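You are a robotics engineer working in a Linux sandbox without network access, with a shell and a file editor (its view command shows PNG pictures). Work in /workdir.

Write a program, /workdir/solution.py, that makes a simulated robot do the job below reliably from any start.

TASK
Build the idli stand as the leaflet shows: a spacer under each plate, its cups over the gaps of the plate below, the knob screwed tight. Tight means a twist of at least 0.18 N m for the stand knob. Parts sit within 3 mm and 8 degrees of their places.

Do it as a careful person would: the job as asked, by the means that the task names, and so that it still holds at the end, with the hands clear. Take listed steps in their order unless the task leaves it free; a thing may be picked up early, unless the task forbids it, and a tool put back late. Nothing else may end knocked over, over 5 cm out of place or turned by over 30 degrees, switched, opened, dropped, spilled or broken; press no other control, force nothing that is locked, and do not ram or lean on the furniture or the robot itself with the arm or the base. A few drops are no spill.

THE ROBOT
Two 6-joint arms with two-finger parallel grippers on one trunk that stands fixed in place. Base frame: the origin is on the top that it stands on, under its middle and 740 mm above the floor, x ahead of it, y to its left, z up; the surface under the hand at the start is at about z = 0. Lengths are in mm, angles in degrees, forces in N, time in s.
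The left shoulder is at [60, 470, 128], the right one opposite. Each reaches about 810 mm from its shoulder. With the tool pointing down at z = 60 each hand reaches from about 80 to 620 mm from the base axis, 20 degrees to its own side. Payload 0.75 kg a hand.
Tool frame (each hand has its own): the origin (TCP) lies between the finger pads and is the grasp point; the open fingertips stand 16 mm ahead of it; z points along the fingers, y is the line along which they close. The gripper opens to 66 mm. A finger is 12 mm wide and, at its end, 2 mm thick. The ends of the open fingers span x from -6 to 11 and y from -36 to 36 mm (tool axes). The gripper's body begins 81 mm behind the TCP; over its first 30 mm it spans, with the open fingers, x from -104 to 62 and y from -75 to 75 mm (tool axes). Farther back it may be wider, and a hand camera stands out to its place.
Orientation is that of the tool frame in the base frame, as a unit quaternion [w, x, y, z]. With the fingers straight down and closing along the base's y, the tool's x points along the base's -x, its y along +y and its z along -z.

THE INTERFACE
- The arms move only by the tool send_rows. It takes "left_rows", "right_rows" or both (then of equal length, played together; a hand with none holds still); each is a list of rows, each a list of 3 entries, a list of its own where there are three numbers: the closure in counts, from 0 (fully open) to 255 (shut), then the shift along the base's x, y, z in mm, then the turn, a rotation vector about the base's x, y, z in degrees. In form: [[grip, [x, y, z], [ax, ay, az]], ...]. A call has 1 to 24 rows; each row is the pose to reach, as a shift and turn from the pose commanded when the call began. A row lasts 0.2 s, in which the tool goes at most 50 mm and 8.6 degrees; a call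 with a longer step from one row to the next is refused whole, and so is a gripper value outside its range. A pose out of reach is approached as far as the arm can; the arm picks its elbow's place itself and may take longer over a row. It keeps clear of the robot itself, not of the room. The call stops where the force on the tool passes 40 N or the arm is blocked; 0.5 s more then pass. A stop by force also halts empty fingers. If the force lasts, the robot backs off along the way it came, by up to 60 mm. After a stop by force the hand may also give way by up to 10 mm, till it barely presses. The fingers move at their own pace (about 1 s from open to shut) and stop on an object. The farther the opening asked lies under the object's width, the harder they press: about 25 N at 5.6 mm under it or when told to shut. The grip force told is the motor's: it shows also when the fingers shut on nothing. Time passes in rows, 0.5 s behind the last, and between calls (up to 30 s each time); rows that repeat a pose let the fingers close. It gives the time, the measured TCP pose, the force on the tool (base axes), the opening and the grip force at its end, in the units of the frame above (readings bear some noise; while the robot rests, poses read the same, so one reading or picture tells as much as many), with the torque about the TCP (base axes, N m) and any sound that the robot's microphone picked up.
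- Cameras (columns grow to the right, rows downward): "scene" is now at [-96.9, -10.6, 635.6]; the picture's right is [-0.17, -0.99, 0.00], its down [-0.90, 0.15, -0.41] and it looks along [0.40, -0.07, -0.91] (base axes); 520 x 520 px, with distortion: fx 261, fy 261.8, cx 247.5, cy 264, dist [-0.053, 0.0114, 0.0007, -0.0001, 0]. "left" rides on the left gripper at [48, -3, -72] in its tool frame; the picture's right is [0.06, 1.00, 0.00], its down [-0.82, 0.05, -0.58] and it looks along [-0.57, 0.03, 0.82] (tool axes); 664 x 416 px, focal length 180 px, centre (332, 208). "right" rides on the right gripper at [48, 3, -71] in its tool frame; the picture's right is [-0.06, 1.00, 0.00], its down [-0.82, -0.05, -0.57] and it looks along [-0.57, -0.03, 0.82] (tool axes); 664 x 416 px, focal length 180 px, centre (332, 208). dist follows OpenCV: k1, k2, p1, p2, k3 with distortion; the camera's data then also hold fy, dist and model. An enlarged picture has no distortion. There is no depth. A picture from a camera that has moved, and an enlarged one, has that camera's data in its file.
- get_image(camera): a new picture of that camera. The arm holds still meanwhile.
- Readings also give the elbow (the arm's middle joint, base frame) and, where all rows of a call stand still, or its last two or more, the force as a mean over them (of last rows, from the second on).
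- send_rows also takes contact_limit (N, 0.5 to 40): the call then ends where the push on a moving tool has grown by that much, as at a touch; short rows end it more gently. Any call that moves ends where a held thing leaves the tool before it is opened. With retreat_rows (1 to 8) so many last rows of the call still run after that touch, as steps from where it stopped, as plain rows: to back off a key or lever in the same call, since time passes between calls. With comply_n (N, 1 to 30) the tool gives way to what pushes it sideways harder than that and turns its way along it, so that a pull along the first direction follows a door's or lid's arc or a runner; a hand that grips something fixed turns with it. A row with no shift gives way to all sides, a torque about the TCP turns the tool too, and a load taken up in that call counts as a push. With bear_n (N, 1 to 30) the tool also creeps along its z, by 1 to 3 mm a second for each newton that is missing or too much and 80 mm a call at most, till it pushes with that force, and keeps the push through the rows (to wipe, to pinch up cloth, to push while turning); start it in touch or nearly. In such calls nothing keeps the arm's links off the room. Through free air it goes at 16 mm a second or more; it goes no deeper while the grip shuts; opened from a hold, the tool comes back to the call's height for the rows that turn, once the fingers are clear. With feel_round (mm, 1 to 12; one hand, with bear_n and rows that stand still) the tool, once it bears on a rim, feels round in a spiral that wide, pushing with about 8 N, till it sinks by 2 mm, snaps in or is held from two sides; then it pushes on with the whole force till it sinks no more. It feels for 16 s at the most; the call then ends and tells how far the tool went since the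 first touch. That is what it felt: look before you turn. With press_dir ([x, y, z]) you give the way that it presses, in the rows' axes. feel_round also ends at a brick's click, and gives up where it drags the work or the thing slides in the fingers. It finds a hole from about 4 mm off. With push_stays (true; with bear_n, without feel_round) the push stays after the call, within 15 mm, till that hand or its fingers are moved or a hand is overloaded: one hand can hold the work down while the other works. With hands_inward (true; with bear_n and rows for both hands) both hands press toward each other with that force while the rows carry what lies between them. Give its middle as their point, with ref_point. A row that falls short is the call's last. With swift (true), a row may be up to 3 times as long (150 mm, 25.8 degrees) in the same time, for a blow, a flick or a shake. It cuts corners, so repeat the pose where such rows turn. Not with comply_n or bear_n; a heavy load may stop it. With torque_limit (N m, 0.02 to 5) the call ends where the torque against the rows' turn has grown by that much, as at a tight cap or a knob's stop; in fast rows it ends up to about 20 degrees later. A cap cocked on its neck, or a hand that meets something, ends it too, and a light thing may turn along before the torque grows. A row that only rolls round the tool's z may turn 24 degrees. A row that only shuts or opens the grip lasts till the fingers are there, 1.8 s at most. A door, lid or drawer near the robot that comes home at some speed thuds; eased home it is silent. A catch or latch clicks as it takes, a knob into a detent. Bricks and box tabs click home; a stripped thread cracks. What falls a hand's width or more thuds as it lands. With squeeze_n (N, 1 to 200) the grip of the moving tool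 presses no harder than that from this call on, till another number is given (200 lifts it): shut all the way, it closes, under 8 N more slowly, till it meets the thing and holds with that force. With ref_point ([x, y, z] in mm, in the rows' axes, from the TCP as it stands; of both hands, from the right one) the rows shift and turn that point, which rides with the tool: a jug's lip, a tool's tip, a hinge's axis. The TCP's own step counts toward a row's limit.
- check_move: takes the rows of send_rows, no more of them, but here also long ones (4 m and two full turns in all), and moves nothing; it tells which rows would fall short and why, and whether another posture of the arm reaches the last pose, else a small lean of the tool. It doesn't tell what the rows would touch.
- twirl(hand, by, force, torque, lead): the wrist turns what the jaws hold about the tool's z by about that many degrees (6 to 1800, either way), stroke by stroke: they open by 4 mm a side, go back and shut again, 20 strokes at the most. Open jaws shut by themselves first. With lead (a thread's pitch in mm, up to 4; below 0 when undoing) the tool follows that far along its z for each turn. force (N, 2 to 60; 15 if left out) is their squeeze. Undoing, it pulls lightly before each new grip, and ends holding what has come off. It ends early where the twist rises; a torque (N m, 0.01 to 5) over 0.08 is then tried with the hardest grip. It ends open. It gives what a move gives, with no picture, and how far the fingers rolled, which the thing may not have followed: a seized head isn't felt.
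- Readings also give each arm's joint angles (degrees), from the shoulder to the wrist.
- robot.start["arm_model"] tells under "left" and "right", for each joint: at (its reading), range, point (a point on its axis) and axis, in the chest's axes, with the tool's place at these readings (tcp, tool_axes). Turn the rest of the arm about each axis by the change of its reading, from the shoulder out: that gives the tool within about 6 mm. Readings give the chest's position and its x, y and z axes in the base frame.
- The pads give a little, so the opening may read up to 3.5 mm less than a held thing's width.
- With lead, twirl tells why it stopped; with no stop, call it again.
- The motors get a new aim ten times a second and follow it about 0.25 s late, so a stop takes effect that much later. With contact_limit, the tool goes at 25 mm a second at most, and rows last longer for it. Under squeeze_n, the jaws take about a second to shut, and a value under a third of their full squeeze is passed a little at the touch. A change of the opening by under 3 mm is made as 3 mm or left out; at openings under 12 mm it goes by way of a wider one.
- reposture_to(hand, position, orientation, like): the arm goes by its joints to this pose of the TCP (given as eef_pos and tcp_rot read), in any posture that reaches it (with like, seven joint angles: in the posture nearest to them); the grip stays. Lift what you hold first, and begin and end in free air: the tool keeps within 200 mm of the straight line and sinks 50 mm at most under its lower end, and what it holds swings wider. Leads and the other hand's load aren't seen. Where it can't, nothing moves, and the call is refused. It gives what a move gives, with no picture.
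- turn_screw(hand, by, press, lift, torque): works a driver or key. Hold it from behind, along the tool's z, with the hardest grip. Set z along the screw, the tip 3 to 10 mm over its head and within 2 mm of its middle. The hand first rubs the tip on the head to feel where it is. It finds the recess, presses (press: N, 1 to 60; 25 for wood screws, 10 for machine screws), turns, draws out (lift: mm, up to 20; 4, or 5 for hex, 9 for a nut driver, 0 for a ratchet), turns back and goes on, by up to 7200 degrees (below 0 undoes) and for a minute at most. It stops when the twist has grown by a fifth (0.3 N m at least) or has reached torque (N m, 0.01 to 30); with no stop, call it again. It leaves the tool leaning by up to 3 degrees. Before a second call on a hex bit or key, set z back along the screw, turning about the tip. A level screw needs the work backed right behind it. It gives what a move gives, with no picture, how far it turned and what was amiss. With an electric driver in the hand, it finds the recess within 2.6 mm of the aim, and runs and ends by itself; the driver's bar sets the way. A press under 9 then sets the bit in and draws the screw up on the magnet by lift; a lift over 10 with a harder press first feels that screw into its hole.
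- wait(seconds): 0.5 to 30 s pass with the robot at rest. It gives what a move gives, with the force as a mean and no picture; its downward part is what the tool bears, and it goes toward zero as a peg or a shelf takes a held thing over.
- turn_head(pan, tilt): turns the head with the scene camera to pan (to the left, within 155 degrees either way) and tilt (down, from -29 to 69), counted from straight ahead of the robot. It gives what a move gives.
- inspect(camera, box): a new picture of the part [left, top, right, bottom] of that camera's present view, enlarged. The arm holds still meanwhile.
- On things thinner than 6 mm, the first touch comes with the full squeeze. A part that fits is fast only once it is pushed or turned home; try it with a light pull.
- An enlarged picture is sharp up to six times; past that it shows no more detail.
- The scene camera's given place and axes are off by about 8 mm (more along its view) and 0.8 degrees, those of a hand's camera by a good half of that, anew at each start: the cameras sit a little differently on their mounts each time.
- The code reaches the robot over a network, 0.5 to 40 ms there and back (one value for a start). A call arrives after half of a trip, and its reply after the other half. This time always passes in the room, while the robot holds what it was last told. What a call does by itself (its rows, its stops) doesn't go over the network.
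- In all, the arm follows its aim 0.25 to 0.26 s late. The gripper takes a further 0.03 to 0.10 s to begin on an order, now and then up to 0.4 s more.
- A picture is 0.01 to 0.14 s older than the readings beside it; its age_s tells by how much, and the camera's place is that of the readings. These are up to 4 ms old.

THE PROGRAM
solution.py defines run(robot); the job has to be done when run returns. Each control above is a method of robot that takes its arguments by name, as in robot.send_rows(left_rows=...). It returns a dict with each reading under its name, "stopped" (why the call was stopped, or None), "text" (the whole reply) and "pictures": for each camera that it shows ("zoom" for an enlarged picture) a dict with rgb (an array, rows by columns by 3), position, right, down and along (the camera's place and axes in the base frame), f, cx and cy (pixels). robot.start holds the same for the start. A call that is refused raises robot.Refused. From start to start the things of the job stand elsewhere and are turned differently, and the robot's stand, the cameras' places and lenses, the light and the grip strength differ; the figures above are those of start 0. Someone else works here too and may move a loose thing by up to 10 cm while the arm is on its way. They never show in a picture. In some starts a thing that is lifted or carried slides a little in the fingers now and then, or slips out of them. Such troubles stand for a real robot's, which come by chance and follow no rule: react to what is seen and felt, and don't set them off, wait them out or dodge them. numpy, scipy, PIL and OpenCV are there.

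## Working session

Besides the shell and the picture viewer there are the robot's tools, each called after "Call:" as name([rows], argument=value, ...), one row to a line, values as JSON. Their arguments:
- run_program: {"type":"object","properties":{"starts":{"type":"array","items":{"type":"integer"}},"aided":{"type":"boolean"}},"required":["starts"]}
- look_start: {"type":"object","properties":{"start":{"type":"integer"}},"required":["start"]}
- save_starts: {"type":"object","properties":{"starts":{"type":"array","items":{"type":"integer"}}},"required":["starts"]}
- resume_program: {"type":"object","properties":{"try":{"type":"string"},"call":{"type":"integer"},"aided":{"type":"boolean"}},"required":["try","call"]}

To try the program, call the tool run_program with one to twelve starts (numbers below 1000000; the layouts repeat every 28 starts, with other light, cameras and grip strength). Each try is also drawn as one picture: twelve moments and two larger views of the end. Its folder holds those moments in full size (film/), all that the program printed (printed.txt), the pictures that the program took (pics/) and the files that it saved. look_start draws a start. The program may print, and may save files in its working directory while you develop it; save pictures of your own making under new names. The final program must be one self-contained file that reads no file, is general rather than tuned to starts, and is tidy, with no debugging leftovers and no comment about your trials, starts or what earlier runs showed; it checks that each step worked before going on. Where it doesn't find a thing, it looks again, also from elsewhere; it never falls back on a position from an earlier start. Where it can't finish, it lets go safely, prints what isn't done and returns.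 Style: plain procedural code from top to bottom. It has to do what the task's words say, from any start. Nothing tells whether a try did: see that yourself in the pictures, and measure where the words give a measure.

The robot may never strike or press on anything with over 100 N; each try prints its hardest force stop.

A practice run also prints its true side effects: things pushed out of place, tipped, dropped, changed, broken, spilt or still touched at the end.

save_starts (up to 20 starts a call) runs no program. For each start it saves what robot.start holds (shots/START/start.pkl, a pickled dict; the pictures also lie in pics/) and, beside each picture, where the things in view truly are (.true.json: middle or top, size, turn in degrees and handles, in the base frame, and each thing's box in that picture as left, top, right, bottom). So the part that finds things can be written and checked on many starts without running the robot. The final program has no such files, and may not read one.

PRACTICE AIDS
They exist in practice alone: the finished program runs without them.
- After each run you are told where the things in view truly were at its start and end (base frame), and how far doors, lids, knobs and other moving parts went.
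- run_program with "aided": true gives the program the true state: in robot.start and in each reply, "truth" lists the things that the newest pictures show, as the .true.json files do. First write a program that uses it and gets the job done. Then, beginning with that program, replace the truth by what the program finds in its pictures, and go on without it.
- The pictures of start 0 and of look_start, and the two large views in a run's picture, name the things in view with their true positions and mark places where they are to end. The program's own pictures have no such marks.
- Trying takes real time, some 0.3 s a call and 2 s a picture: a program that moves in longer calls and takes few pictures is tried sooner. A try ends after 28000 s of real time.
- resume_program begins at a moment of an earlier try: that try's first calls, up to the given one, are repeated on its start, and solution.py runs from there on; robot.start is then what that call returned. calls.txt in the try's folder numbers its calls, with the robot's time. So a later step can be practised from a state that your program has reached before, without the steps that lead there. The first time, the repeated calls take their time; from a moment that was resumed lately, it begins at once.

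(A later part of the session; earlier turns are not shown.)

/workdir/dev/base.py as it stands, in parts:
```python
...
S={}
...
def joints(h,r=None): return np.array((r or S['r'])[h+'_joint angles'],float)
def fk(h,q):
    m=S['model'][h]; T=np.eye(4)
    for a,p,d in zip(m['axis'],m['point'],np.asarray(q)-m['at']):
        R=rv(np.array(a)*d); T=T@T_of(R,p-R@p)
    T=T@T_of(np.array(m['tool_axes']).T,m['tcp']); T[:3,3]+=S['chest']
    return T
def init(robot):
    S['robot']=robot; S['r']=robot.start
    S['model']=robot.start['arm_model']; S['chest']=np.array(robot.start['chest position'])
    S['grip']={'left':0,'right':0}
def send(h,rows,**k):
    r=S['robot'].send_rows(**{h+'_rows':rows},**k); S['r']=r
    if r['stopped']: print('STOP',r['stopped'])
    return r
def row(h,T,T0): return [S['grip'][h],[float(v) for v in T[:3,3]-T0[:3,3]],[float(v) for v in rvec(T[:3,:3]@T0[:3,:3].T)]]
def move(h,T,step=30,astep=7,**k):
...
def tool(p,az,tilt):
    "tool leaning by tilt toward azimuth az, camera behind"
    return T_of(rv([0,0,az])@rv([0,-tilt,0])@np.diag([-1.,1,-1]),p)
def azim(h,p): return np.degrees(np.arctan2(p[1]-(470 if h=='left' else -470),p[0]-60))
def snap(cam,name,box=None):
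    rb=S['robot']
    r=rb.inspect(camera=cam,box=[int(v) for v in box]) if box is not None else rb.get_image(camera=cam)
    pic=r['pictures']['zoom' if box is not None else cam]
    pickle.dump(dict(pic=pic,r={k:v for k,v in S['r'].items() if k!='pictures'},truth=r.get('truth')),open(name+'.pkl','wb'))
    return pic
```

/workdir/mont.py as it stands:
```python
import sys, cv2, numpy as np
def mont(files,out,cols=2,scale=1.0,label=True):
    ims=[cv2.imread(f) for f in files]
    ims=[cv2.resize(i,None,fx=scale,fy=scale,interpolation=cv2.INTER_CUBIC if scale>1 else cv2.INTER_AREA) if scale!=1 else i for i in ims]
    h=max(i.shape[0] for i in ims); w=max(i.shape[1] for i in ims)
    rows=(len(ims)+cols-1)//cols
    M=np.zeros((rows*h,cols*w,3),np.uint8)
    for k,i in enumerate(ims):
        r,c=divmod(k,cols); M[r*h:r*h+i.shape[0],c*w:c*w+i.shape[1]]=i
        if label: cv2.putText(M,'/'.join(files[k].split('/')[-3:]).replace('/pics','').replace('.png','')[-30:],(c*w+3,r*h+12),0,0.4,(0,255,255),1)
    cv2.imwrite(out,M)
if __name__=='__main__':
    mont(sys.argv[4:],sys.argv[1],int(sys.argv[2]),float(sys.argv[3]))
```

View /workdir/pics/a.png

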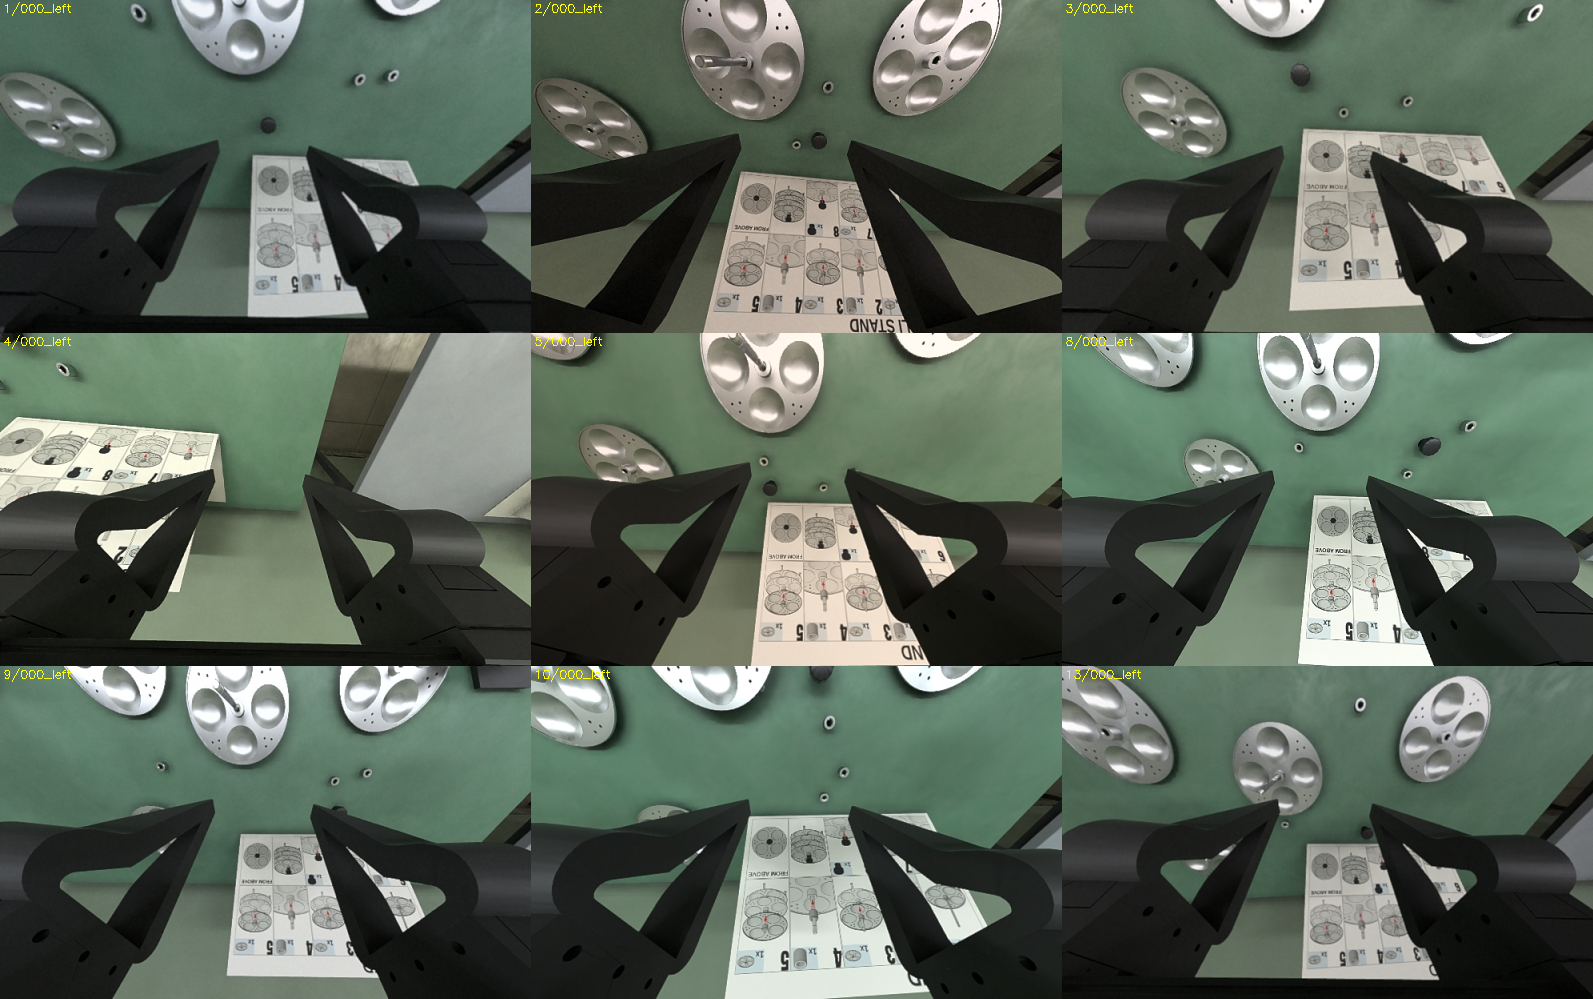

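```bash
cd /workdir; cat > dev/geom.py <<'E'
import pickle,numpy as np,cv2,sys
from scipy.optimize import least_squares
from scipy.spatial.transform import Rotation as Rot
from scipy.ndimage import map_coordinates
import json
def load(f): return pickle.load(open(f,'rb'))
def getpic(f):
    if f.endswith('pkl'): return load(f)['pic']
    p=json.load(open(f[:-3]+'json')); p={k:np.array(v) if isinstance(v,list) else v for k,v in p.items()}; p['rgb']=cv2.imread(f)[...,::-1].copy(); return p
def pr(pic,x,P):
    d=Rot.from_rotvec(x[:3]).apply(P)+x[3:6]
    return np.stack([pic['cx']-.5+pic['f']*d[:,0]/d[:,2], pic['cy']-.5+pic['f']*d[:,1]/d[:,2]],-1)
names=['r1','r2','a2','rh','rc','dc','rhub','zhub','rb','rcham','zrim']
m0=np.array([63.5,74,5.2,2.1,28.5,51,11,14,4.5,6,2.5])
def holes(m):
    return np.array([[r*np.cos(a),r*np.sin(a),0] for k in range(4) for r,da in ((m[0],0),(m[1],-m[2]),(m[1],m[2])) for a in [np.radians(45+90*k+da)]])
def model(m):
    C=[(h,m[3],12,0) for h in holes(m)]+[([m[5]*np.cos(k*np.pi/2),m[5]*np.sin(k*np.pi/2),0],m[4],48,1) for k in range(4)]+[([0,0,m[7]],m[6],24,2),([0,0,m[7]],m[9],16,3),([0,0,m[10]],86,120,4)]
    P=[];N=[];K=[]
    for c,r,n,k in C:
        a=np.arange(n)*2*np.pi/n; u=np.stack([np.cos(a),np.sin(a),0*a],1); P.append(c+r*u);N.append(u);K+=[k]*n
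    return np.vstack(P),np.vstack(N),np.array(K)
def search(pic,x,m,rng):
    P,N,K=model(m); uv=pr(pic,x,P); t=pr(pic,x,P+0.01*np.cross(N,[0,0,1]))-uv; t/=np.linalg.norm(t,axis=1)[:,None]; n=np.stack([-t[:,1],t[:,0]],1)
    s=np.arange(-rng,rng+.01,.25); Q=uv[:,None]+s[None,:,None]*n[:,None]
    g=pic['rgb'].astype(np.float32); g=cv2.GaussianBlur(g,(0,0),.6)
    v=np.stack([map_coordinates(g[...,c],[Q[...,1],Q[...,0]],order=3,mode='nearest') for c in range(3)],-1)
    d=np.linalg.norm(np.gradient(v,axis=1),axis=2)*4
    i=d.argmax(1); ok=(i>0)&(i<len(s)-1)&(d.max(1)>4)&(uv[:,0]>3)&(uv[:,1]>3)&(uv[:,0]<g.shape[1]-4)&(uv[:,1]<g.shape[0]-4)
    return uv+s[i][:,None]*n,n,ok
V=[('runs/005_start0/ez.pkl',[(271,121),(414,143),(393,283),(259,268)]),
('runs/005_start0/f.pkl',[(269,76),(420,96),(381,215),(277,207)]),
('runs/005_start0/az.pkl',[(255,105),(410,97),(403,250),(274,257)]),
('runs/002_start0/pics/006_zoom.png',[(152,158),(351,165),(348,348),(139,341)]),
('runs/002_start0/pics/007_zoom.png',[(138,187),(343,127),(384,318),(170,384)]),
('runs/002_start0/pics/009_zoom.png',[(204,193),(343,53),(439,244),(308,353)]),
('runs/005_start0/gz.pkl',[(223,132),(558,176),(432,254),(213,232)]),
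]
pics=[getpic(f) for f,_ in V]; X=[]
for pic,(f,uv) in zip(pics,V):
    Kc=np.array([[pic['f'],0,pic['cx']-.5],[0,pic['f'],pic['cy']-.5],[0,0,1]])
    ok,r,t=cv2.solvePnP(holes(m0)[[9,6,3,0]],np.array(uv,float),Kc,None,flags=cv2.SOLVEPNP_SQPNP); X.append(np.r_[r.ravel(),t.ravel()])
m=m0.copy(); X=np.array(X)
for rng in (4,3,3,2,2,2):
    E=[search(p,x,m,rng) for p,x in zip(pics,X)]
    def res(z):
        P,N,K=model(z[:len(m)]); w=np.array([1,.7,.5,.3,.3])[K]
        return np.concatenate([(((pr(p,x,P)-e)*n).sum(1)*w)[ok] for p,x,(e,n,ok) in zip(pics,z[len(m):].reshape(-1,6),E)]+[(z[:len(m)]-m0)*.01])
    z=least_squares(res,np.r_[m,X.ravel()],loss='cauchy',f_scale=.3,x_scale='jac').x; m=z[:len(m)];X=z[len(m):].reshape(-1,6)
    print(dict(zip(names,np.round(m,2).tolist())),np.median(abs(res(z))))
pickle.dump((m,X),open('dev/geom.pkl','wb'))
out=[]
for k,(p,x) in enumerate(zip(pics,X)):
    im=cv2.resize(p['rgb'][...,::-1],None,fx=2,fy=2,interpolation=cv2.INTER_CUBIC)
    for u in pr(p,x,model(m)[0]): cv2.circle(im,tuple(np.round((u*2+.5)*16).astype(int)),12,(0,0,255),-1,cv2.LINE_AA,4)
    cv2.imwrite(f'pics/g{k}.png',im)
    Rc=np.array([p['right'],p['down'],p['along']]).T; Rp=Rc@Rot.from_rotvec(x[:3]).as_matrix()
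    print(V[k][0],np.round(Rc@x[3:]+p['position'],1),np.round(np.degrees(Rp[:2,2]),2),np.degrees(np.arctan2(Rp[1,0],Rp[0,0]))%90)
E
python3 dev/geom.py; python3 mont.py pics/a.png 2 0.75 pics/g{1,6,3,4}.png
```

```text
{'r1': 62.5, 'r2': 73.79, 'a2': 5.99, 'rh': 1.62, 'rc': 29.86, 'dc': 52.13, 'rhub': 10.94, 'zhub': 12.79, 'rb': 4.5, 'rcham': 5.47, 'zrim': 1.87} 0.2442887842899822
{'r1': 62.07, 'r2': 73.26, 'a2': 6.0, 'rh': 1.7, 'rc': 29.81, 'dc': 51.94, 'rhub': 10.88, 'zhub': 12.59, 'rb': 4.5, 'rcham': 5.47, 'zrim': 1.41} 0.17614278671835112
{'r1': 62.04, 'r2': 73.21, 'a2': 6.0, 'rh': 1.7, 'rc': 29.79, 'dc': 51.9, 'rhub': 10.87, 'zhub': 12.55, 'rb': 4.5, 'rcham': 5.49, 'zrim': 1.35} 0.18560217008307084
{'r1': 61.97, 'r2': 73.13, 'a2': 6.0, 'rh': 1.69, 'rc': 29.76, 'dc': 51.85, 'rhub': 10.85, 'zhub': 12.52, 'rb': 4.5, 'rcham': 5.57, 'zrim': 1.17} 0.18183479333084654
{'r1': 61.94, 'r2': 73.1, 'a2': 6.0, 'rh': 1.69, 'rc': 29.75, 'dc': 51.82, 'rhub': 10.85, 'zhub': 12.49, 'rb': 4.5, 'rcham': 5.58, 'zrim': 1.0} 0.17907539824961702
{'r1': 61.93, 'r2': 73.09, 'a2': 6.0, 'rh': 1.69, 'rc': 29.74, 'dc': 51.82, 'rhub': 10.85, 'zhub': 12.49, 'rb': 4.5, 'rcham': 5.57, 'zrim': 0.95} 0.18029389087187392
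runs/005_start0/ez.pkl [ 229.6 -313.5    8.3] [-3.42  3.1 ] 32.912878356331966
runs/005_start0/f.pkl [ 228.3 -310.1    9.6] [-1.26  0.09] 32.38840951502326
runs/005_start0/az.pkl [201.1 -65.   26. ] [-1.31 -0.46] 69.19762662016406
runs/002_start0/pics/006_zoom.png [216.  -57.9  30.5] [-0.65  0.24] 78.13151276189068
runs/002_start0/pics/007_zoom.png [124.3 182.1   9.1] [-0.67  0.37] 8.273271524785798
runs/002_start0/pics/009_zoom.png [ 233.7 -301.9    4.3] [-1.36  0.58] 31.47902921302464
runs/005_start0/gz.pkl [ 511.1 -247.2   13.2] [ 1.29 -5.79] 10.429697798425835
```

View /workdir/pics/a.png

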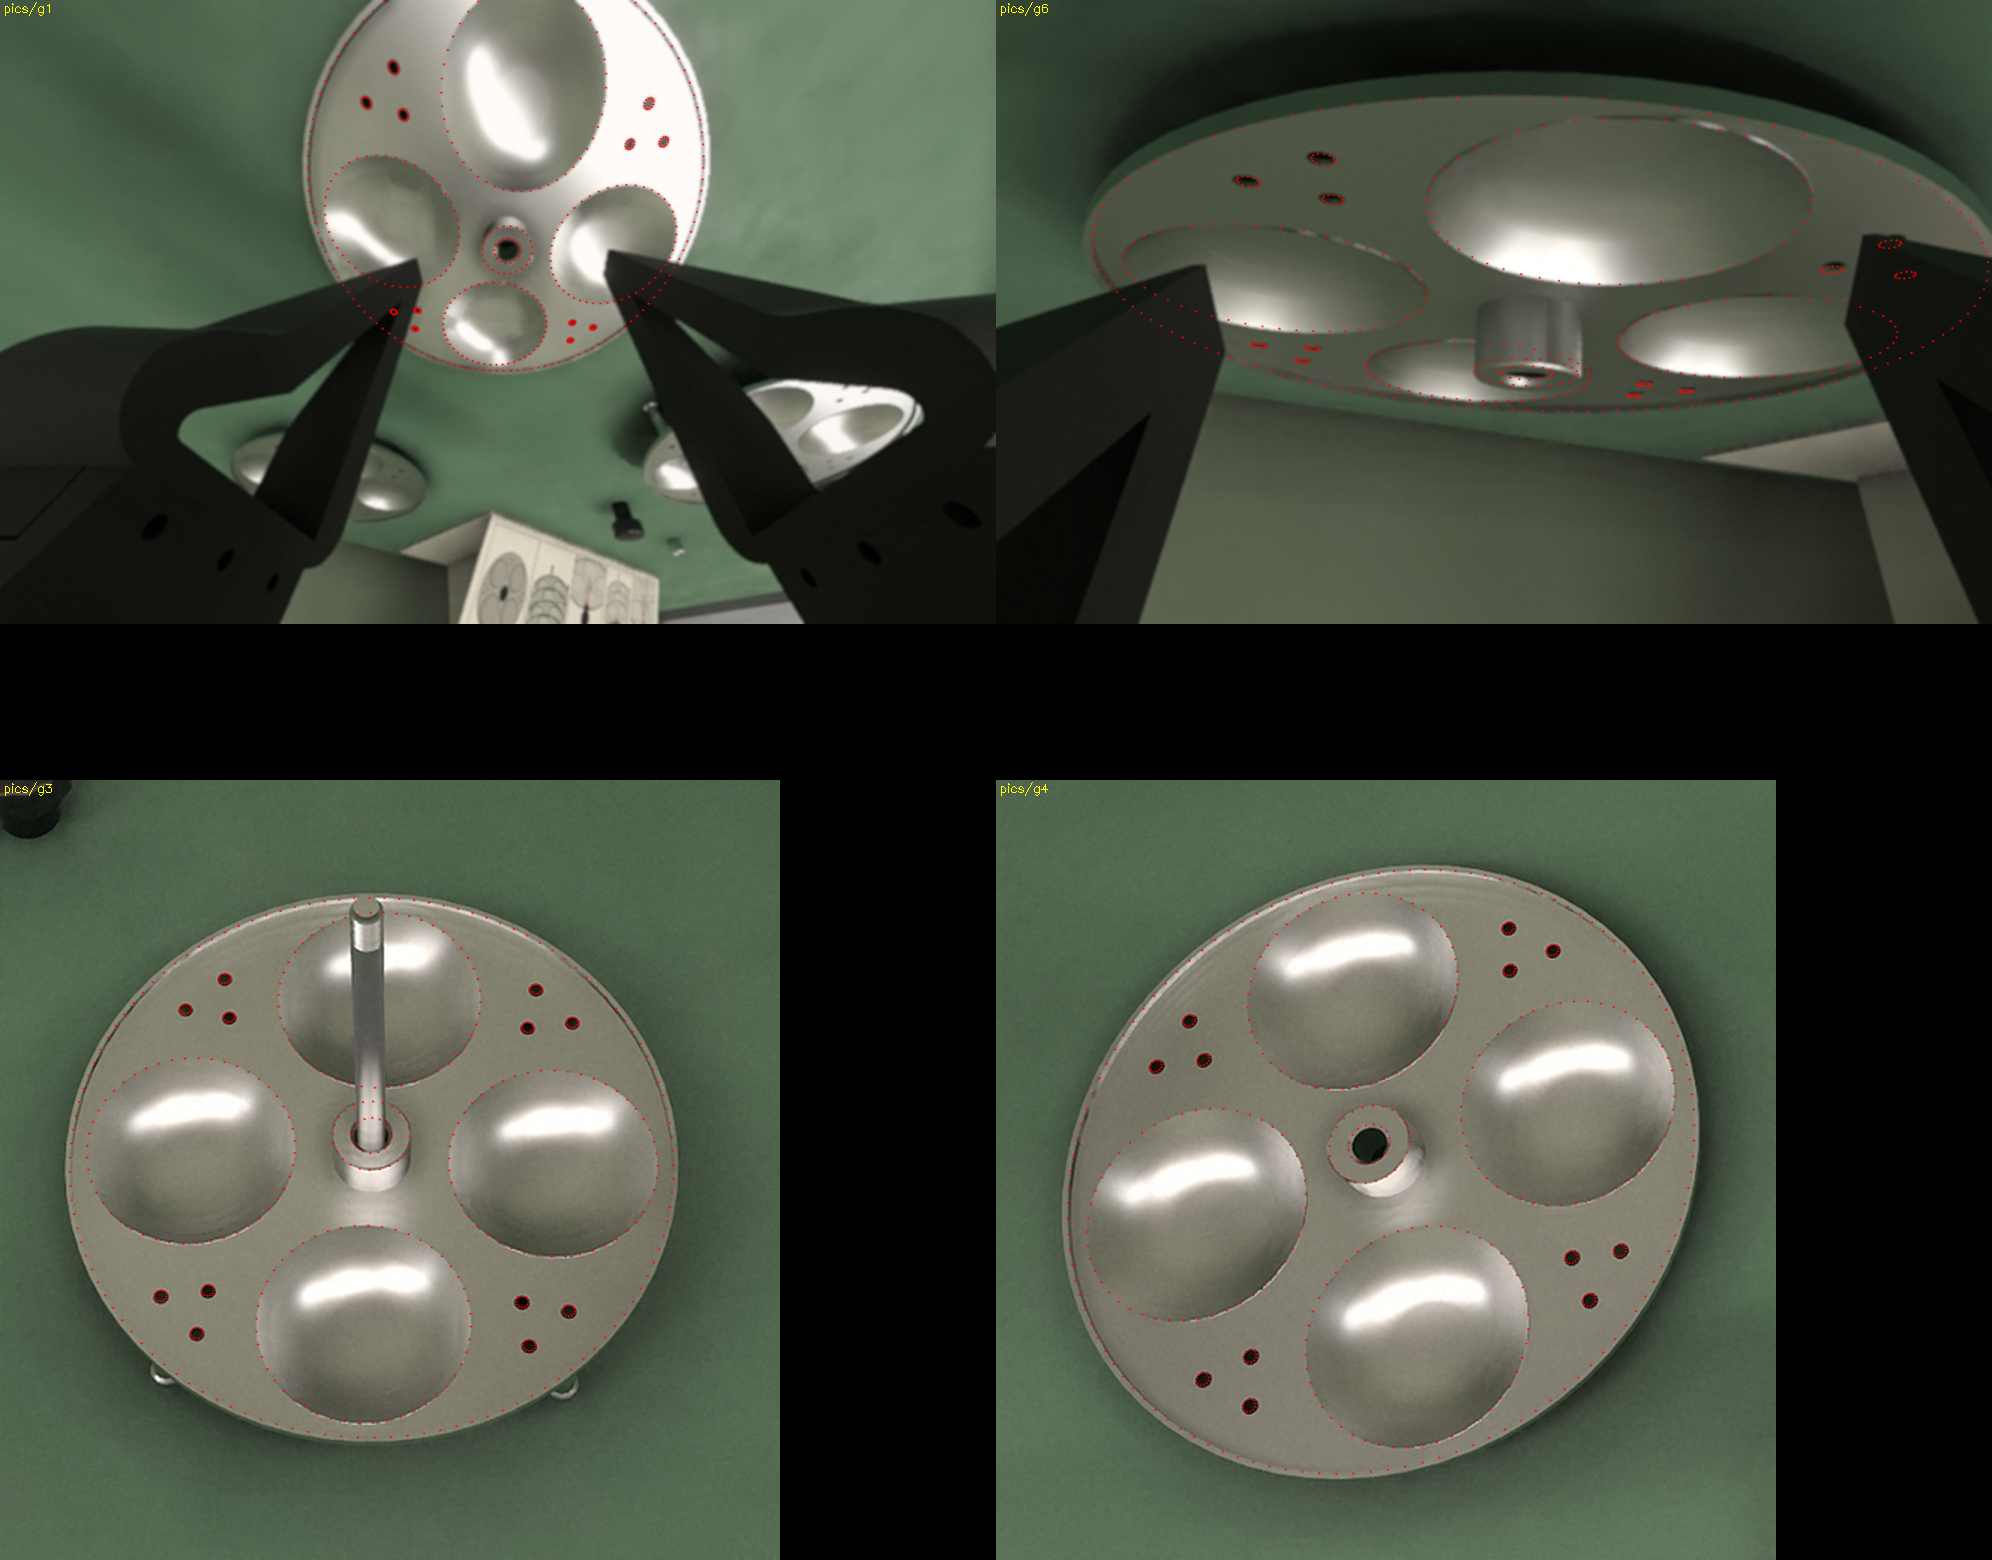

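```bash
cd /workdir; sed -i 's/m0=np.array.*/m0=np.array([61,72,6,1.7,29.3,51,10.7,12.3,4.5,5.7,1.5,86]); W=np.array([.01,100,.01,.01,.01,.01,.01,.01,.01,.01,.01,.01])/; s/m\[10\]\],86,120/m[10]],m[11],120/; s/(z\[:len(m)\]-m0)\*.01/(z[:len(m)]-m0)*W/; s/,.zrim.\]/,"zrim","rrim"]/' dev/geom.py
cat >> dev/geom.py <<'E'
# rod
for k in (2,3):
    p,x=pics[k],X[k]
    im=cv2.resize(p['rgb'][...,::-1],None,fx=8,fy=8,interpolation=cv2.INTER_CUBIC)
    a=np.linspace(0,2*np.pi,24)
    for z in (126,128,130):
        for u in pr(p,x,np.stack([3.2*np.cos(a),3.2*np.sin(a),0*a+z],1)): cv2.circle(im,tuple(np.round((u*8+3.5)*16).astype(int)),16,{126:(0,0,255),128:(0,255,0),130:(255,0,0)}[z],-1,cv2.LINE_AA,4)
    c=(pr(p,x,np.array([[0,0,126.]]))[0]*8).astype(int); cv2.imwrite(f'pics/r{k}.png',im[c[1]-200:c[1]+200,c[0]-200:c[0]+200])
p,x=pics[6],X[6]
im=cv2.resize(p['rgb'][...,::-1],None,fx=2,fy=2,interpolation=cv2.INTER_CUBIC)
a=np.linspace(0,2*np.pi,100)
for z,c in ((1.5,(0,0,255)),(-1,(255,0,0))):
    for u in pr(p,x,np.stack([86*np.cos(a),86*np.sin(a),0*a+z],1)): cv2.circle(im,tuple(np.round((u*2+.5)*16).astype(int)),16,c,-1,cv2.LINE_AA,4)
cv2.imwrite('pics/r4.png',im[:500])
E
python3 dev/geom.py; python3 mont.py pics/b.png 2 1 pics/r{2,3}.png;  python3 mont.py pics/a.png 1 1 pics/b.png pics/r4.png
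```

```text
{'r1': 61.0, 'r2': 72.0, 'a2': 6.0, 'rh': 1.67, 'rc': 29.3, 'dc': 51.05, 'rhub': 10.67, 'zhub': 12.3, 'rb': 4.5, 'rcham': 5.39, 'zrim': 1.65, 'rrim': 86.18} 0.1643368396242053
{'r1': 61.01, 'r2': 72.0, 'a2': 6.0, 'rh': 1.67, 'rc': 29.31, 'dc': 51.05, 'rhub': 10.68, 'zhub': 12.42, 'rb': 4.5, 'rcham': 5.38, 'zrim': 1.63, 'rrim': 86.18} 0.1692194764477005
{'r1': 61.0, 'r2': 72.0, 'a2': 6.0, 'rh': 1.67, 'rc': 29.3, 'dc': 51.04, 'rhub': 10.69, 'zhub': 12.44, 'rb': 4.5, 'rcham': 5.4, 'zrim': 1.64, 'rrim': 86.17} 0.17023459760675405
{'r1': 61.01, 'r2': 72.0, 'a2': 6.0, 'rh': 1.66, 'rc': 29.31, 'dc': 51.06, 'rhub': 10.68, 'zhub': 12.42, 'rb': 4.5, 'rcham': 5.5, 'zrim': 1.64, 'rrim': 86.19} 0.17153548355587378
{'r1': 61.0, 'r2': 72.0, 'a2': 6.0, 'rh': 1.66, 'rc': 29.3, 'dc': 51.05, 'rhub': 10.67, 'zhub': 12.42, 'rb': 4.5, 'rcham': 5.5, 'zrim': 1.64, 'rrim': 86.19} 0.1687587479651882
{'r1': 61.0, 'r2': 72.0, 'a2': 6.0, 'rh': 1.67, 'rc': 29.3, 'dc': 51.05, 'rhub': 10.67, 'zhub': 12.42, 'rb': 4.5, 'rcham': 5.5, 'zrim': 1.63, 'rrim': 86.19} 0.16893088890066454
runs/005_start0/ez.pkl [ 229.9 -313.2   11.3] [-3.29  2.93] 32.8891181524509
runs/005_start0/f.pkl [ 227.8 -310.6   11.5] [-1.28 -0.07] 32.401459154049235
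runs/005_start0/az.pkl [200.9 -65.8  30.1] [-1.29 -0.56] 69.20289355700406
runs/002_start0/pics/006_zoom.png [211.8 -57.3  38.6] [-0.73  0.3 ] 78.12543105372086
runs/002_start0/pics/007_zoom.png [121.2 179.4  18. ] [-0.67  0.38] 8.296714312398066
runs/002_start0/pics/009_zoom.png [ 234.1 -301.6    9.9] [-1.37  0.57] 31.47705689584987
runs/005_start0/gz.pkl [ 508.4 -248.5   14. ] [ 1.42 -5.63] 10.48208522025935
```

View /workdir/pics/a.png

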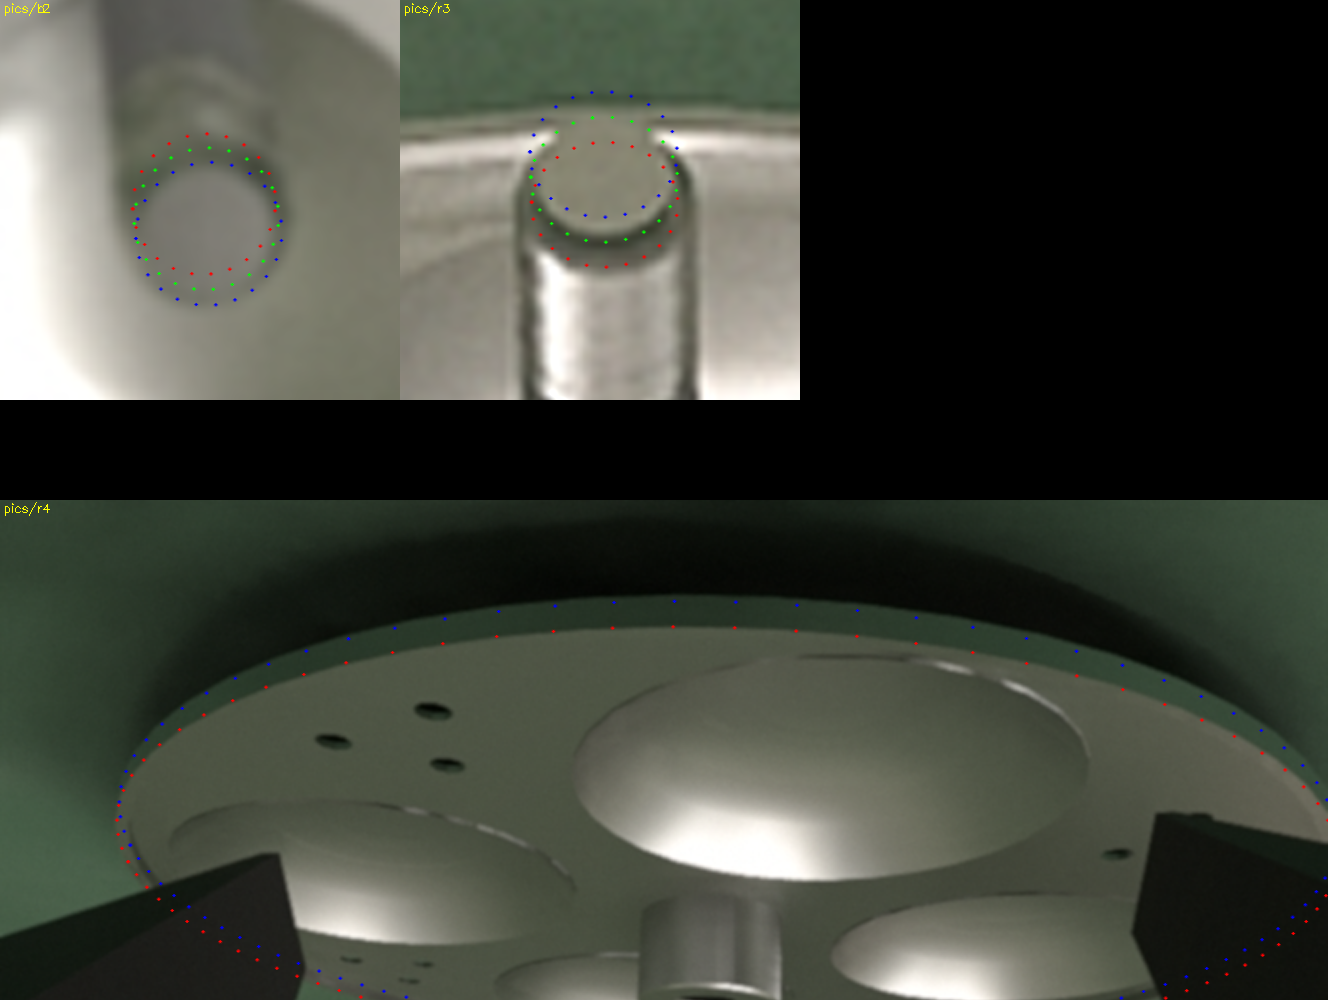

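```bash
cd /workdir; cat > dev/p1_geometry.py <<'E'
# ---------------------------------------------------------------- geometry

UP = np.array([0.0, 0.0, 1.0])


def turn(vector):
    """Rotation matrix of a rotation vector in degrees."""
    return cv2.Rodrigues(np.radians(np.asarray(vector, float)))[0]


def turn_vector(matrix):
    return Rotation.from_matrix(matrix).as_rotvec(degrees=True)


def frame(rotation=None, position=(0, 0, 0)):
    pose = np.eye(4)
    if rotation is not None:
        pose[:3, :3] = rotation
    pose[:3, 3] = position
    return pose


def inverse(pose):
    return frame(pose[:3, :3].T, -pose[:3, :3].T @ pose[:3, 3])


def apply(pose, points):
    return np.asarray(points, float) @ pose[:3, :3].T + pose[:3, 3]


def shifted(pose, shift):
    return frame(pose[:3, :3], pose[:3, 3] + shift)


def nudged(pose, step):
    """The pose shifted by step[:3] and turned about its own origin by step[3:]."""
    return frame(turn(step[3:]) @ pose[:3, :3], pose[:3, 3] + step[:3])


def difference(pose, start):
    """The step that nudges start into pose."""
    return np.r_[pose[:3, 3] - start[:3, 3], turn_vector(pose[:3, :3] @ start[:3, :3].T)]


def upright(position, yaw=0.0):
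    return frame(turn([0, 0, yaw]), position)


def yaw_of(pose):
    return np.degrees(np.arctan2(pose[1, 0] - pose[0, 1], pose[0, 0] + pose[1, 1]))


def wrap(angle, period=360.0):
    return (angle + period / 2) % period - period / 2


def unit(vector):
    return vector / np.linalg.norm(vector, axis=-1, keepdims=True)


def heading(angle):
    return np.array([np.cos(np.radians(angle)), np.sin(np.radians(angle)), 0.0])


def align(a, b):
    """The smallest rotation that takes direction a to direction b."""
    axis = np.cross(a, b)
    size = np.linalg.norm(axis)
    return turn(axis / max(size, 1e-12) * np.degrees(np.arctan2(size, np.dot(a, b))))


def angle_between(a, b):
    return np.degrees(np.arctan2(np.linalg.norm(np.cross(a, b)), np.dot(a, b)))


def distance(a, b):
    """Distance of two points as seen from above."""
    return float(np.hypot(a[0] - b[0], a[1] - b[1]))


E
cat > dev/p2_edges.py <<'E'
# ---------------------------------------------------------------- pictures and edge models

def make_view(picture):
    """A picture with its lens and with the camera's pose as the robot tells it."""
    axes = np.array([picture["right"], picture["down"], picture["along"]], float).T
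    u, _, vt = np.linalg.svd(axes)
    rgb = np.asarray(picture["rgb"], np.float32)
    return {"rgb": rgb, "tone": 40 * np.log(rgb + 25), "f": float(picture["f"]),
            "centre": np.array([picture["cx"], picture["cy"]]) - 0.5,
            "told": frame(u @ vt, picture["position"])}


def project(view, points):
    """Pixels of points that are given in the camera's frame."""
    points = np.asarray(points, float)
    return view["centre"] + view["f"] * points[..., :2] / np.maximum(points[..., 2:], 1e-3)


def ray(view, pixels):
    flat = (np.asarray(pixels, float) - view["centre"]) / view["f"]
    return np.concatenate([flat, np.ones_like(flat[..., :1])], -1)


def inside(view, pixels, margin=2):
    height, width = view["rgb"].shape[:2]
    return np.all((pixels >= margin) & (pixels <= np.array([width, height]) - 1 - margin), -1)


def sample(image, pixels):
    pixels = np.asarray(pixels, np.float32)
    return cv2.remap(image, pixels[..., 0], pixels[..., 1], cv2.INTER_LINEAR,
                     borderMode=cv2.BORDER_REPLICATE)


def slopes(view, blur):
    """Colour gradients of the picture along its columns and rows."""
    key = ("slopes", round(blur, 1))
    if key not in view:
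        soft = cv2.GaussianBlur(view["tone"], (0, 0), key[1])
        view[key] = [cv2.Scharr(soft, cv2.CV_32F, *axis) / 32 for axis in ((1, 0), (0, 1))]
    return view[key]


def circle(centre, radius, count, weight=1.0, dark_inside=False):
    """Edge points of a level circle: rows of place, tangent, weight and polarity."""
    angles = (np.arange(count) + 0.5) * 2 * np.pi / count
    out = np.stack([np.cos(angles), np.sin(angles), 0 * angles], 1)
    return np.c_[centre + radius * out, np.cross(UP, out),
                 np.full(count, weight), np.full(count, float(dark_inside))]


def edge_normals(view, pose, edges):
    points = apply(pose, edges[:, :3])
    pixels = project(view, points)
    along = unit(project(view, points + 0.01 * edges[:, 3:6] @ pose[:3, :3].T) - pixels + 1e-12)
    return pixels, np.stack([-along[:, 1], along[:, 0]], 1), points[:, 2] > 5


def find_edges(view, pose, edges, reach):
    """For each model point the picture's edge within reach (pixels) along its normal."""
    pixels, normals, ahead = edge_normals(view, pose, edges)
    steps = np.linspace(-reach, reach, 25)
    spots = pixels[:, None] + steps[None, :, None] * normals[:, None]
    gx, gy = (sample(image, spots) for image in slopes(view, float(np.clip(reach / 5, 0.6, 2.5))))
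    across = gx * normals[:, None, :1] + gy * normals[:, None, 1:]
    aside = gy * normals[:, None, :1] - gx * normals[:, None, 1:]
    strength = np.linalg.norm(across, axis=2)
    good = (strength > 1.5 * np.linalg.norm(aside, axis=2)) & (strength > 0.35)
    good &= (edges[:, 7:8] == 0) | (across.sum(2) > 0)
    good[:, 1:-1] &= (strength[:, 1:-1] >= strength[:, :-2]) & (strength[:, 1:-1] > strength[:, 2:])
    good[:, [0, -1]] = False
    merit = good * np.sqrt(strength) * (1 - 0.7 * (steps / reach) ** 2)
    best = np.clip(merit.argmax(1), 1, len(steps) - 2)
    rows = np.arange(len(best))
    low, mid, high = (strength[rows, best + k] for k in (-1, 0, 1))
    offset = steps[best] + (steps[1] - steps[0]) * (high - low) / (2 * (2 * mid - low - high) + 1e-9)
    seen = ahead & inside(view, pixels)
    found = seen & (merit.max(1) > 0)
    return pixels + (offset * found)[:, None] * normals, normals, found, np.minimum(mid / 2, 1), seen


def fit_edges(view, pose, model, reaches, slack):
    """Refine an object's pose in the camera's frame so that its edges meet the picture's.

    model is an array of edge points or a function of the pose that gives one, reaches are
    the search widths in mm, slack is how far (mm, degrees) the pose may stray from the guess.
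    """
    guess = pose
    prior = 1 / np.repeat(np.asarray(slack, float), 3)
    for reach in reaches:
        edges = model(pose) if callable(model) else model
        scale = view["f"] / max(pose[2, 3], 30)
        reach = max(reach * scale, 1.3)
        targets, normals, found, clear, seen = find_edges(view, pose, edges, reach)
        width = max(reach / 4, 0.3)
        for _ in range(4):
            points = apply(pose, edges[:, :3])
            miss = ((targets - project(view, points)) * normals).sum(1)
            depth = np.maximum(points[:, 2:], 5)
            pull = np.c_[normals, -(normals * points[:, :2]).sum(1) / depth[:, 0]] * view["f"] / depth
            jacobian = np.c_[pull, np.radians(np.cross(points - pose[:3, 3], pull))]
            weight = found * clear * edges[:, 6] / (1 + (miss / width) ** 2) ** 2 / (2 * width) ** 2
            information = jacobian.T @ (jacobian * weight[:, None]) + np.diag(prior ** 2)
            pose = nudged(pose, np.linalg.solve(
                information, jacobian.T @ (weight * miss) - prior ** 2 * difference(pose, guess)))
    hit = found * np.exp(-(miss / (1.5 * width)) ** 2)
    return {"pose": pose, "covariance": np.linalg.inv(information), "hit": hit, "seen": seen,
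            "score": float((hit * edges[:, 6]).sum() / edges[:, 6].sum())}


def rectify(view, pose, half, step):
    """The picture as it lies on the plane z = 0 of pose, half mm to each side."""
    axis = np.arange(-round(half / step), round(half / step) + 1) * step
    x, y = np.meshgrid(axis, axis)
    points = apply(pose, np.stack([x, y, 0 * x], -1))
    pixels = project(view, points)
    blur = max(0.4 * step * view["f"] / max(pose[2, 3], 30), 0.3)
    image = sample(cv2.GaussianBlur(view["tone"], (0, 0), blur), pixels)
    return image, inside(view, pixels, 1) & (points[..., 2] > 5)


def edge_field(image, valid, blur):
    """Edge directions (as doubled angles) with their strength levelled out."""
    gx, gy = (cv2.Scharr(image, cv2.CV_32F, *axis) / 32 for axis in ((1, 0), (0, 1)))
    xx, yy, xy = (gx * gx).sum(2), (gy * gy).sum(2), (gx * gy).sum(2)
    gain = valid / (cv2.GaussianBlur(xx + yy, (0, 0), 1.2) + 3)
    field = np.stack([(xx - yy) * gain, 2 * xy * gain], -1).astype(np.float32)
    return cv2.GaussianBlur(field, (0, 0), blur)


def search_edges(view, poses, edges, spread, step, yaws, sizes):
    """Coarse search round each of the poses; gives the best places, the best first."""
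    radius = int(np.ceil(np.hypot(edges[:, 0], edges[:, 1]).max() * max(sizes) / step)) + 1
    stencils = []
    for yaw in yaws:
        points, along = (edges[:, k:k + 3] @ turn([0, 0, yaw]).T for k in (0, 3))
        marks = np.stack([along[:, 1] ** 2 - along[:, 0] ** 2, -2 * along[:, 0] * along[:, 1]], 1)
        for size in sizes:
            stencil = np.zeros((2 * radius + 1, 2 * radius + 1, 2), np.float32)
            cells = np.round(points[:, :2] * size / step).astype(int) + radius
            np.add.at(stencil, (cells[:, 1], cells[:, 0]), marks * edges[:, 6:7] / edges[:, 6].sum())
            stencils.append((yaw, size, stencil))
    places = []
    for pose in poses:
        field = edge_field(*rectify(view, pose, radius * step + spread, step), 0.9)
        for yaw, size, stencil in stencils:
            scores = cv2.matchTemplate(field, stencil, cv2.TM_CCORR)
            _, score, _, cell = cv2.minMaxLoc(scores)
            offset = (np.array(cell) - (len(scores) - 1) / 2) * step
            place = pose @ upright([*offset, 0], yaw)
            place[:3, 3] /= size
            places.append((score, place))
    return [place for _, place in sorted(places, key=lambda item: -item[0])]


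# ---------------------------------------------------------------- plates

HOLE_EDGES = np.vstack([circle(radius * heading(45 + 90 * k + side), 1.68, 10, 1.0, True)
                        for k in range(4) for radius, side in ((61, 0), (72, -6), (72, 6))])
CUP_EDGES = np.vstack([circle(51.03 * heading(90 * k), 29.3, 60, 0.6) for k in range(4)])
RIM_EDGES = circle(1.6 * UP, 86.1, 150, 0.4)
OUTLINE_EDGES = np.vstack([CUP_EDGES, RIM_EDGES])
PLATE_EDGES = np.vstack([HOLE_EDGES, OUTLINE_EDGES])


def refine_plate(view, pose):
    pose = fit_edges(view, pose, OUTLINE_EDGES, (4, 3, 2), (30, 8))["pose"]
    fit = fit_edges(view, pose, PLATE_EDGES, (2, 1.5, 1, 0.7, 0.5), (30, 8))
    fit["holes"] = int((fit["hit"][:len(HOLE_EDGES)].reshape(12, -1).mean(1) > 0.45).sum())
    return fit


def find_plate(view, guess, spread=12, yaw_spread=12, lean=0, depth=0.06):
    """A plate's pose in the camera's frame near guess, or None where none shows."""
    leans = [(0, 0)] + [lean * heading(angle)[:2] for angle in range(0, 360, 60) if lean]
    poses = [guess @ frame(turn([x, y, 0])) for x, y in leans]
    yaws = np.arange(-round(yaw_spread / 4), round(yaw_spread / 4) + 1) * 4
    sizes = 1.03 ** np.arange(-round(depth / 0.03), round(depth / 0.03) + 1)
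    best = None
    for place in search_edges(view, poses, PLATE_EDGES, spread, 2.0, yaws, sizes)[:6]:
        fit = refine_plate(view, place)
        if best is None or fit["score"] > best["score"]:
            best = fit
        if best["holes"] >= 8 and best["score"] > 0.45:
            break
    return best if best["holes"] >= 4 and best["score"] > 0.2 else None


E
cat > dev/p0_head.py <<'E'
"""Build the idli stand: spacer and plate three times over, then the knob, screwed tight.

Lengths are in mm, angles in degrees, poses are 4 x 4 matrices.
"""

import cv2
import numpy as np
from scipy.optimize import least_squares
from scipy.spatial.transform import Rotation


E
cat > dev/lib.py <<'E'
import glob,pickle,json,time,sys,os
for _f in sorted(glob.glob('/workdir/dev/p[0-9]*_*.py')): exec(compile(open(_f).read(),_f,'exec'))
np.set_printoptions(precision=2,suppress=True,linewidth=170)
def load(f): return pickle.load(open(f,'rb'))
def getpic(f):
    if f.endswith('pkl'): return load(f)['pic']
    p=json.load(open(f[:-3]+'json')); p['rgb']=cv2.imread(f)[...,::-1].copy(); return p
def draw(view,items,k=1):
    im=cv2.resize(view['rgb'][...,::-1].astype(np.uint8),None,fx=k,fy=k,interpolation=cv2.INTER_CUBIC)
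    for pose,edges,hit in items:
        for i,u in enumerate(project(view,apply(pose,edges[:,:3]))):
            if abs(u).max()<5000: cv2.circle(im,tuple(np.round((u*k+(k-1)/2)*16).astype(int)),12,(0,0,255) if hit is None or hit[i]>.4 else (255,100,0),-1,cv2.LINE_AA,4)
    return im
def grid(ims,cols,out,scale=1):
    h=max(i.shape[0] for i in ims); w=max(i.shape[1] for i in ims); M=np.zeros(((len(ims)+cols-1)//cols*h,cols*w,3),np.uint8)
    for k,i in enumerate(ims): r,c=divmod(k,cols); M[r*h:r*h+i.shape[0],c*w:c*w+i.shape[1]]=i
    cv2.imwrite(out,cv2.resize(M,None,fx=scale,fy=scale,interpolation=cv2.INTER_AREA))
E
cat dev/base.py > solution.py; cat >> solution.py <<'E'
def proj(pic,P):
    d=np.asarray(P,float)-pic['position']
    z=d@pic['along']; return np.array([pic['cx']+pic['f']*(d@pic['right'])/z, pic['cy']+pic['f']*(d@pic['down'])/z])
def run(robot):
    init(robot); rng=np.random.default_rng(1)
    things=robot.start['truth']; plates=[t for t in things if 'plate' in t['name']]; base=[t for t in things if 'base' in t['name']]
    for h,sg in (('left',1),('right',-1)):
        p=[330,sg*440,280]; move(h,tool(p,azim(h,p),0))
    sc=snap('scene','scene'); snap('scene','scene_full',[0,0,520,520])
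    for i,t in enumerate(plates+base):
        u,v=proj(sc,t['centre'][:2]+[25]); snap('scene',f'scene_p{i}',[u-47,v-47,u+47,v+47])
    for i in range(3):
        for j in range(2): snap('scene',f'scene_t{i}{j}',[40+140*i,100+140*j,200+140*i,260+140*j])
    for h,sg in (('left',1),('right',-1)):
        snap(h,f'{h}_fingers',[232,120,432,245]); n=0
        for t in [t for t in plates if t['centre'][1]*sg>0]+base:
            P=np.array(t['centre'][:2]+[0.]); az=azim(h,P); isb='base' in t['name']
            move(h,tool(P+[0,0,260],az,15))
            for k in range(10 if isb else 7):
                tilt=rng.uniform(5,30) if isb else rng.uniform(-5,30); a=az+rng.uniform(-35,35)
                T=tool(P+[0,0,190 if isb else 20],a,tilt); T[:3,3]-=T[:3,2]*rng.uniform(20,60)+(0 if isb else [0,0,-25]+T[:3,2]*15)
                move(h,T); snap(h,f'{h}_{n:02d}'); n+=1
                if k%3==0:
                    q=joints(h); T0=fk(h,q); d=np.array([1,1,0,1,3,3,3])*rng.choice([-1,1],7)
                    for s in (1,-1):
                        send(h,[row(h,fk(h,q+s*d*f),T0) for f in (.8,1.5,1.5,1,.5,0)]); snap(h,f'{h}_{n:02d}'); n+=1
            move(h,tool(P+[0,0,260],az,15))
        p=[330,sg*440,280]; move(h,tool(p,azim(h,p),0))
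    pickle.dump(dict(truth=things,model=S['model']),open('info.pkl','wb'))
E
```

```text
(no output)
```

Call:
run_program(starts=[0,2,8], aided=true)

```text
start 0: the program ran to its end; ended at 143 s after 178 calls; force stops 0; side effects: none; picture: runs/006_start0/film.png
truly, at the start (base frame, mm): idli stand base middle [202.0, -70.0, 79.0], turned -103.0 degrees; spacer middle [364.0, 172.0, 8.0], turned -82.0 degrees; idli plate middle [115.0, 168.0, 13.0], turned 97.0 degrees; spacer middle [300.0, 254.0, 8.0], turned 66.0 degrees; idli plate middle [232.0, -314.0, 13.0], turned -140.0 degrees; spacer middle [254.0, 93.0, 8.0], turned -25.0 degrees; idli plate middle [511.0, -255.0, 13.0], turned -75.0 degrees; stand knob middle [356.0, 13.0, 17.0], turned -24.0 degrees; leaflet middle [564.0, 126.0, 133.0], turned -90.0 degrees
truly, at the end (base frame, mm): idli stand base middle [202.0, -70.0, 79.0], turned -103.0 degrees; spacer middle [364.0, 172.0, 8.0], turned -82.0 degrees; idli plate middle [115.0, 168.0, 13.0], turned 97.0 degrees; spacer middle [300.0, 254.0, 8.0], turned 66.0 degrees; idli plate middle [232.0, -314.0, 13.0], turned -140.0 degrees; spacer middle [254.0, 93.0, 8.0], turned -25.0 degrees; idli plate middle [511.0, -255.0, 13.0], turned -75.0 degrees; stand knob middle [356.0, 13.0, 17.0], turned -24.0 degrees; leaflet middle [564.0, 126.0, 133.0], turned -90.0 degrees
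STOP stopped in row 6 (left hand): the arm was blocked (arm near the robot's body); the commanded pose is now the measured one

start 2: the program ran to its end; ended at 156 s after 178 calls; force stops 0; side effects: none; picture: runs/006_start2/film.png
truly, at the start (base frame, mm): idli stand base middle [311.0, -41.0, 79.0], turned -94.0 degrees; spacer middle [337.0, 90.0, 8.0], turned 118.0 degrees; idli plate middle [289.0, 244.0, 13.0], turned 22.0 degrees; spacer middle [451.0, 44.0, 8.0], turned -27.0 degrees; idli plate middle [168.0, -260.0, 13.0], turned -103.0 degrees; spacer middle [463.0, -130.0, 8.0], turned -44.0 degrees; idli plate middle [442.0, -359.0, 13.0], turned 119.0 degrees; stand knob middle [435.0, 89.0, 17.0], turned 90.0 degrees; leaflet middle [649.0, 114.0, 133.0], turned -93.0 degrees
truly, at the end (base frame, mm): idli stand base middle [311.0, -41.0, 79.0], turned -94.0 degrees; spacer middle [337.0, 90.0, 8.0], turned 118.0 degrees; idli plate middle [289.0, 244.0, 13.0], turned 22.0 degrees; spacer middle [451.0, 44.0, 8.0], turned -27.0 degrees; idli plate middle [168.0, -260.0, 13.0], turned -103.0 degrees; spacer middle [463.0, -130.0, 8.0], turned -44.0 degrees; idli plate middle [442.0, -359.0, 13.0], turned 119.0 degrees; stand knob middle [435.0, 89.0, 17.0], turned 90.0 degrees

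start 8: the program ran to its end; ended at 137 s after 178 calls; force stops 0; side effects: none; picture: runs/006_start8/film.png
truly, at the start (base frame, mm): idli stand base middle [185.0, 0.0, 79.0], turned -90.0 degrees; spacer middle [260.0, 269.0, 8.0], turned -107.0 degrees; idli plate middle [71.0, 222.0, 13.0], turned -170.0 degrees; spacer middle [355.0, 190.0, 8.0], turned -132.0 degrees; idli plate middle [127.0, -267.0, 13.0], turned -17.0 degrees; spacer middle [306.0, -43.0, 8.0], turned -176.0 degrees; idli plate middle [380.0, -223.0, 13.0], turned 46.0 degrees; stand knob middle [294.0, 207.0, 17.0], turned -177.0 degrees; leaflet middle [519.0, 194.0, 133.0], turned -90.0 degrees
truly, at the end (base frame, mm): idli stand base middle [185.0, 0.0, 79.0], turned -90.0 degrees; spacer middle [260.0, 269.0, 8.0], turned -107.0 degrees; idli plate middle [71.0, 222.0, 13.0], turned -170.0 degrees; spacer middle [355.0, 190.0, 8.0], turned -132.0 degrees; idli plate middle [127.0, -267.0, 13.0], turned -17.0 degrees; spacer middle [306.0, -43.0, 8.0], turned -176.0 degrees; idli plate middle [380.0, -223.0, 13.0], turned 46.0 degrees; stand knob middle [294.0, 207.0, 17.0], turned -177.0 degrees; leaflet middle [519.0, 194.0, 133.0], turned -90.0 degrees
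```

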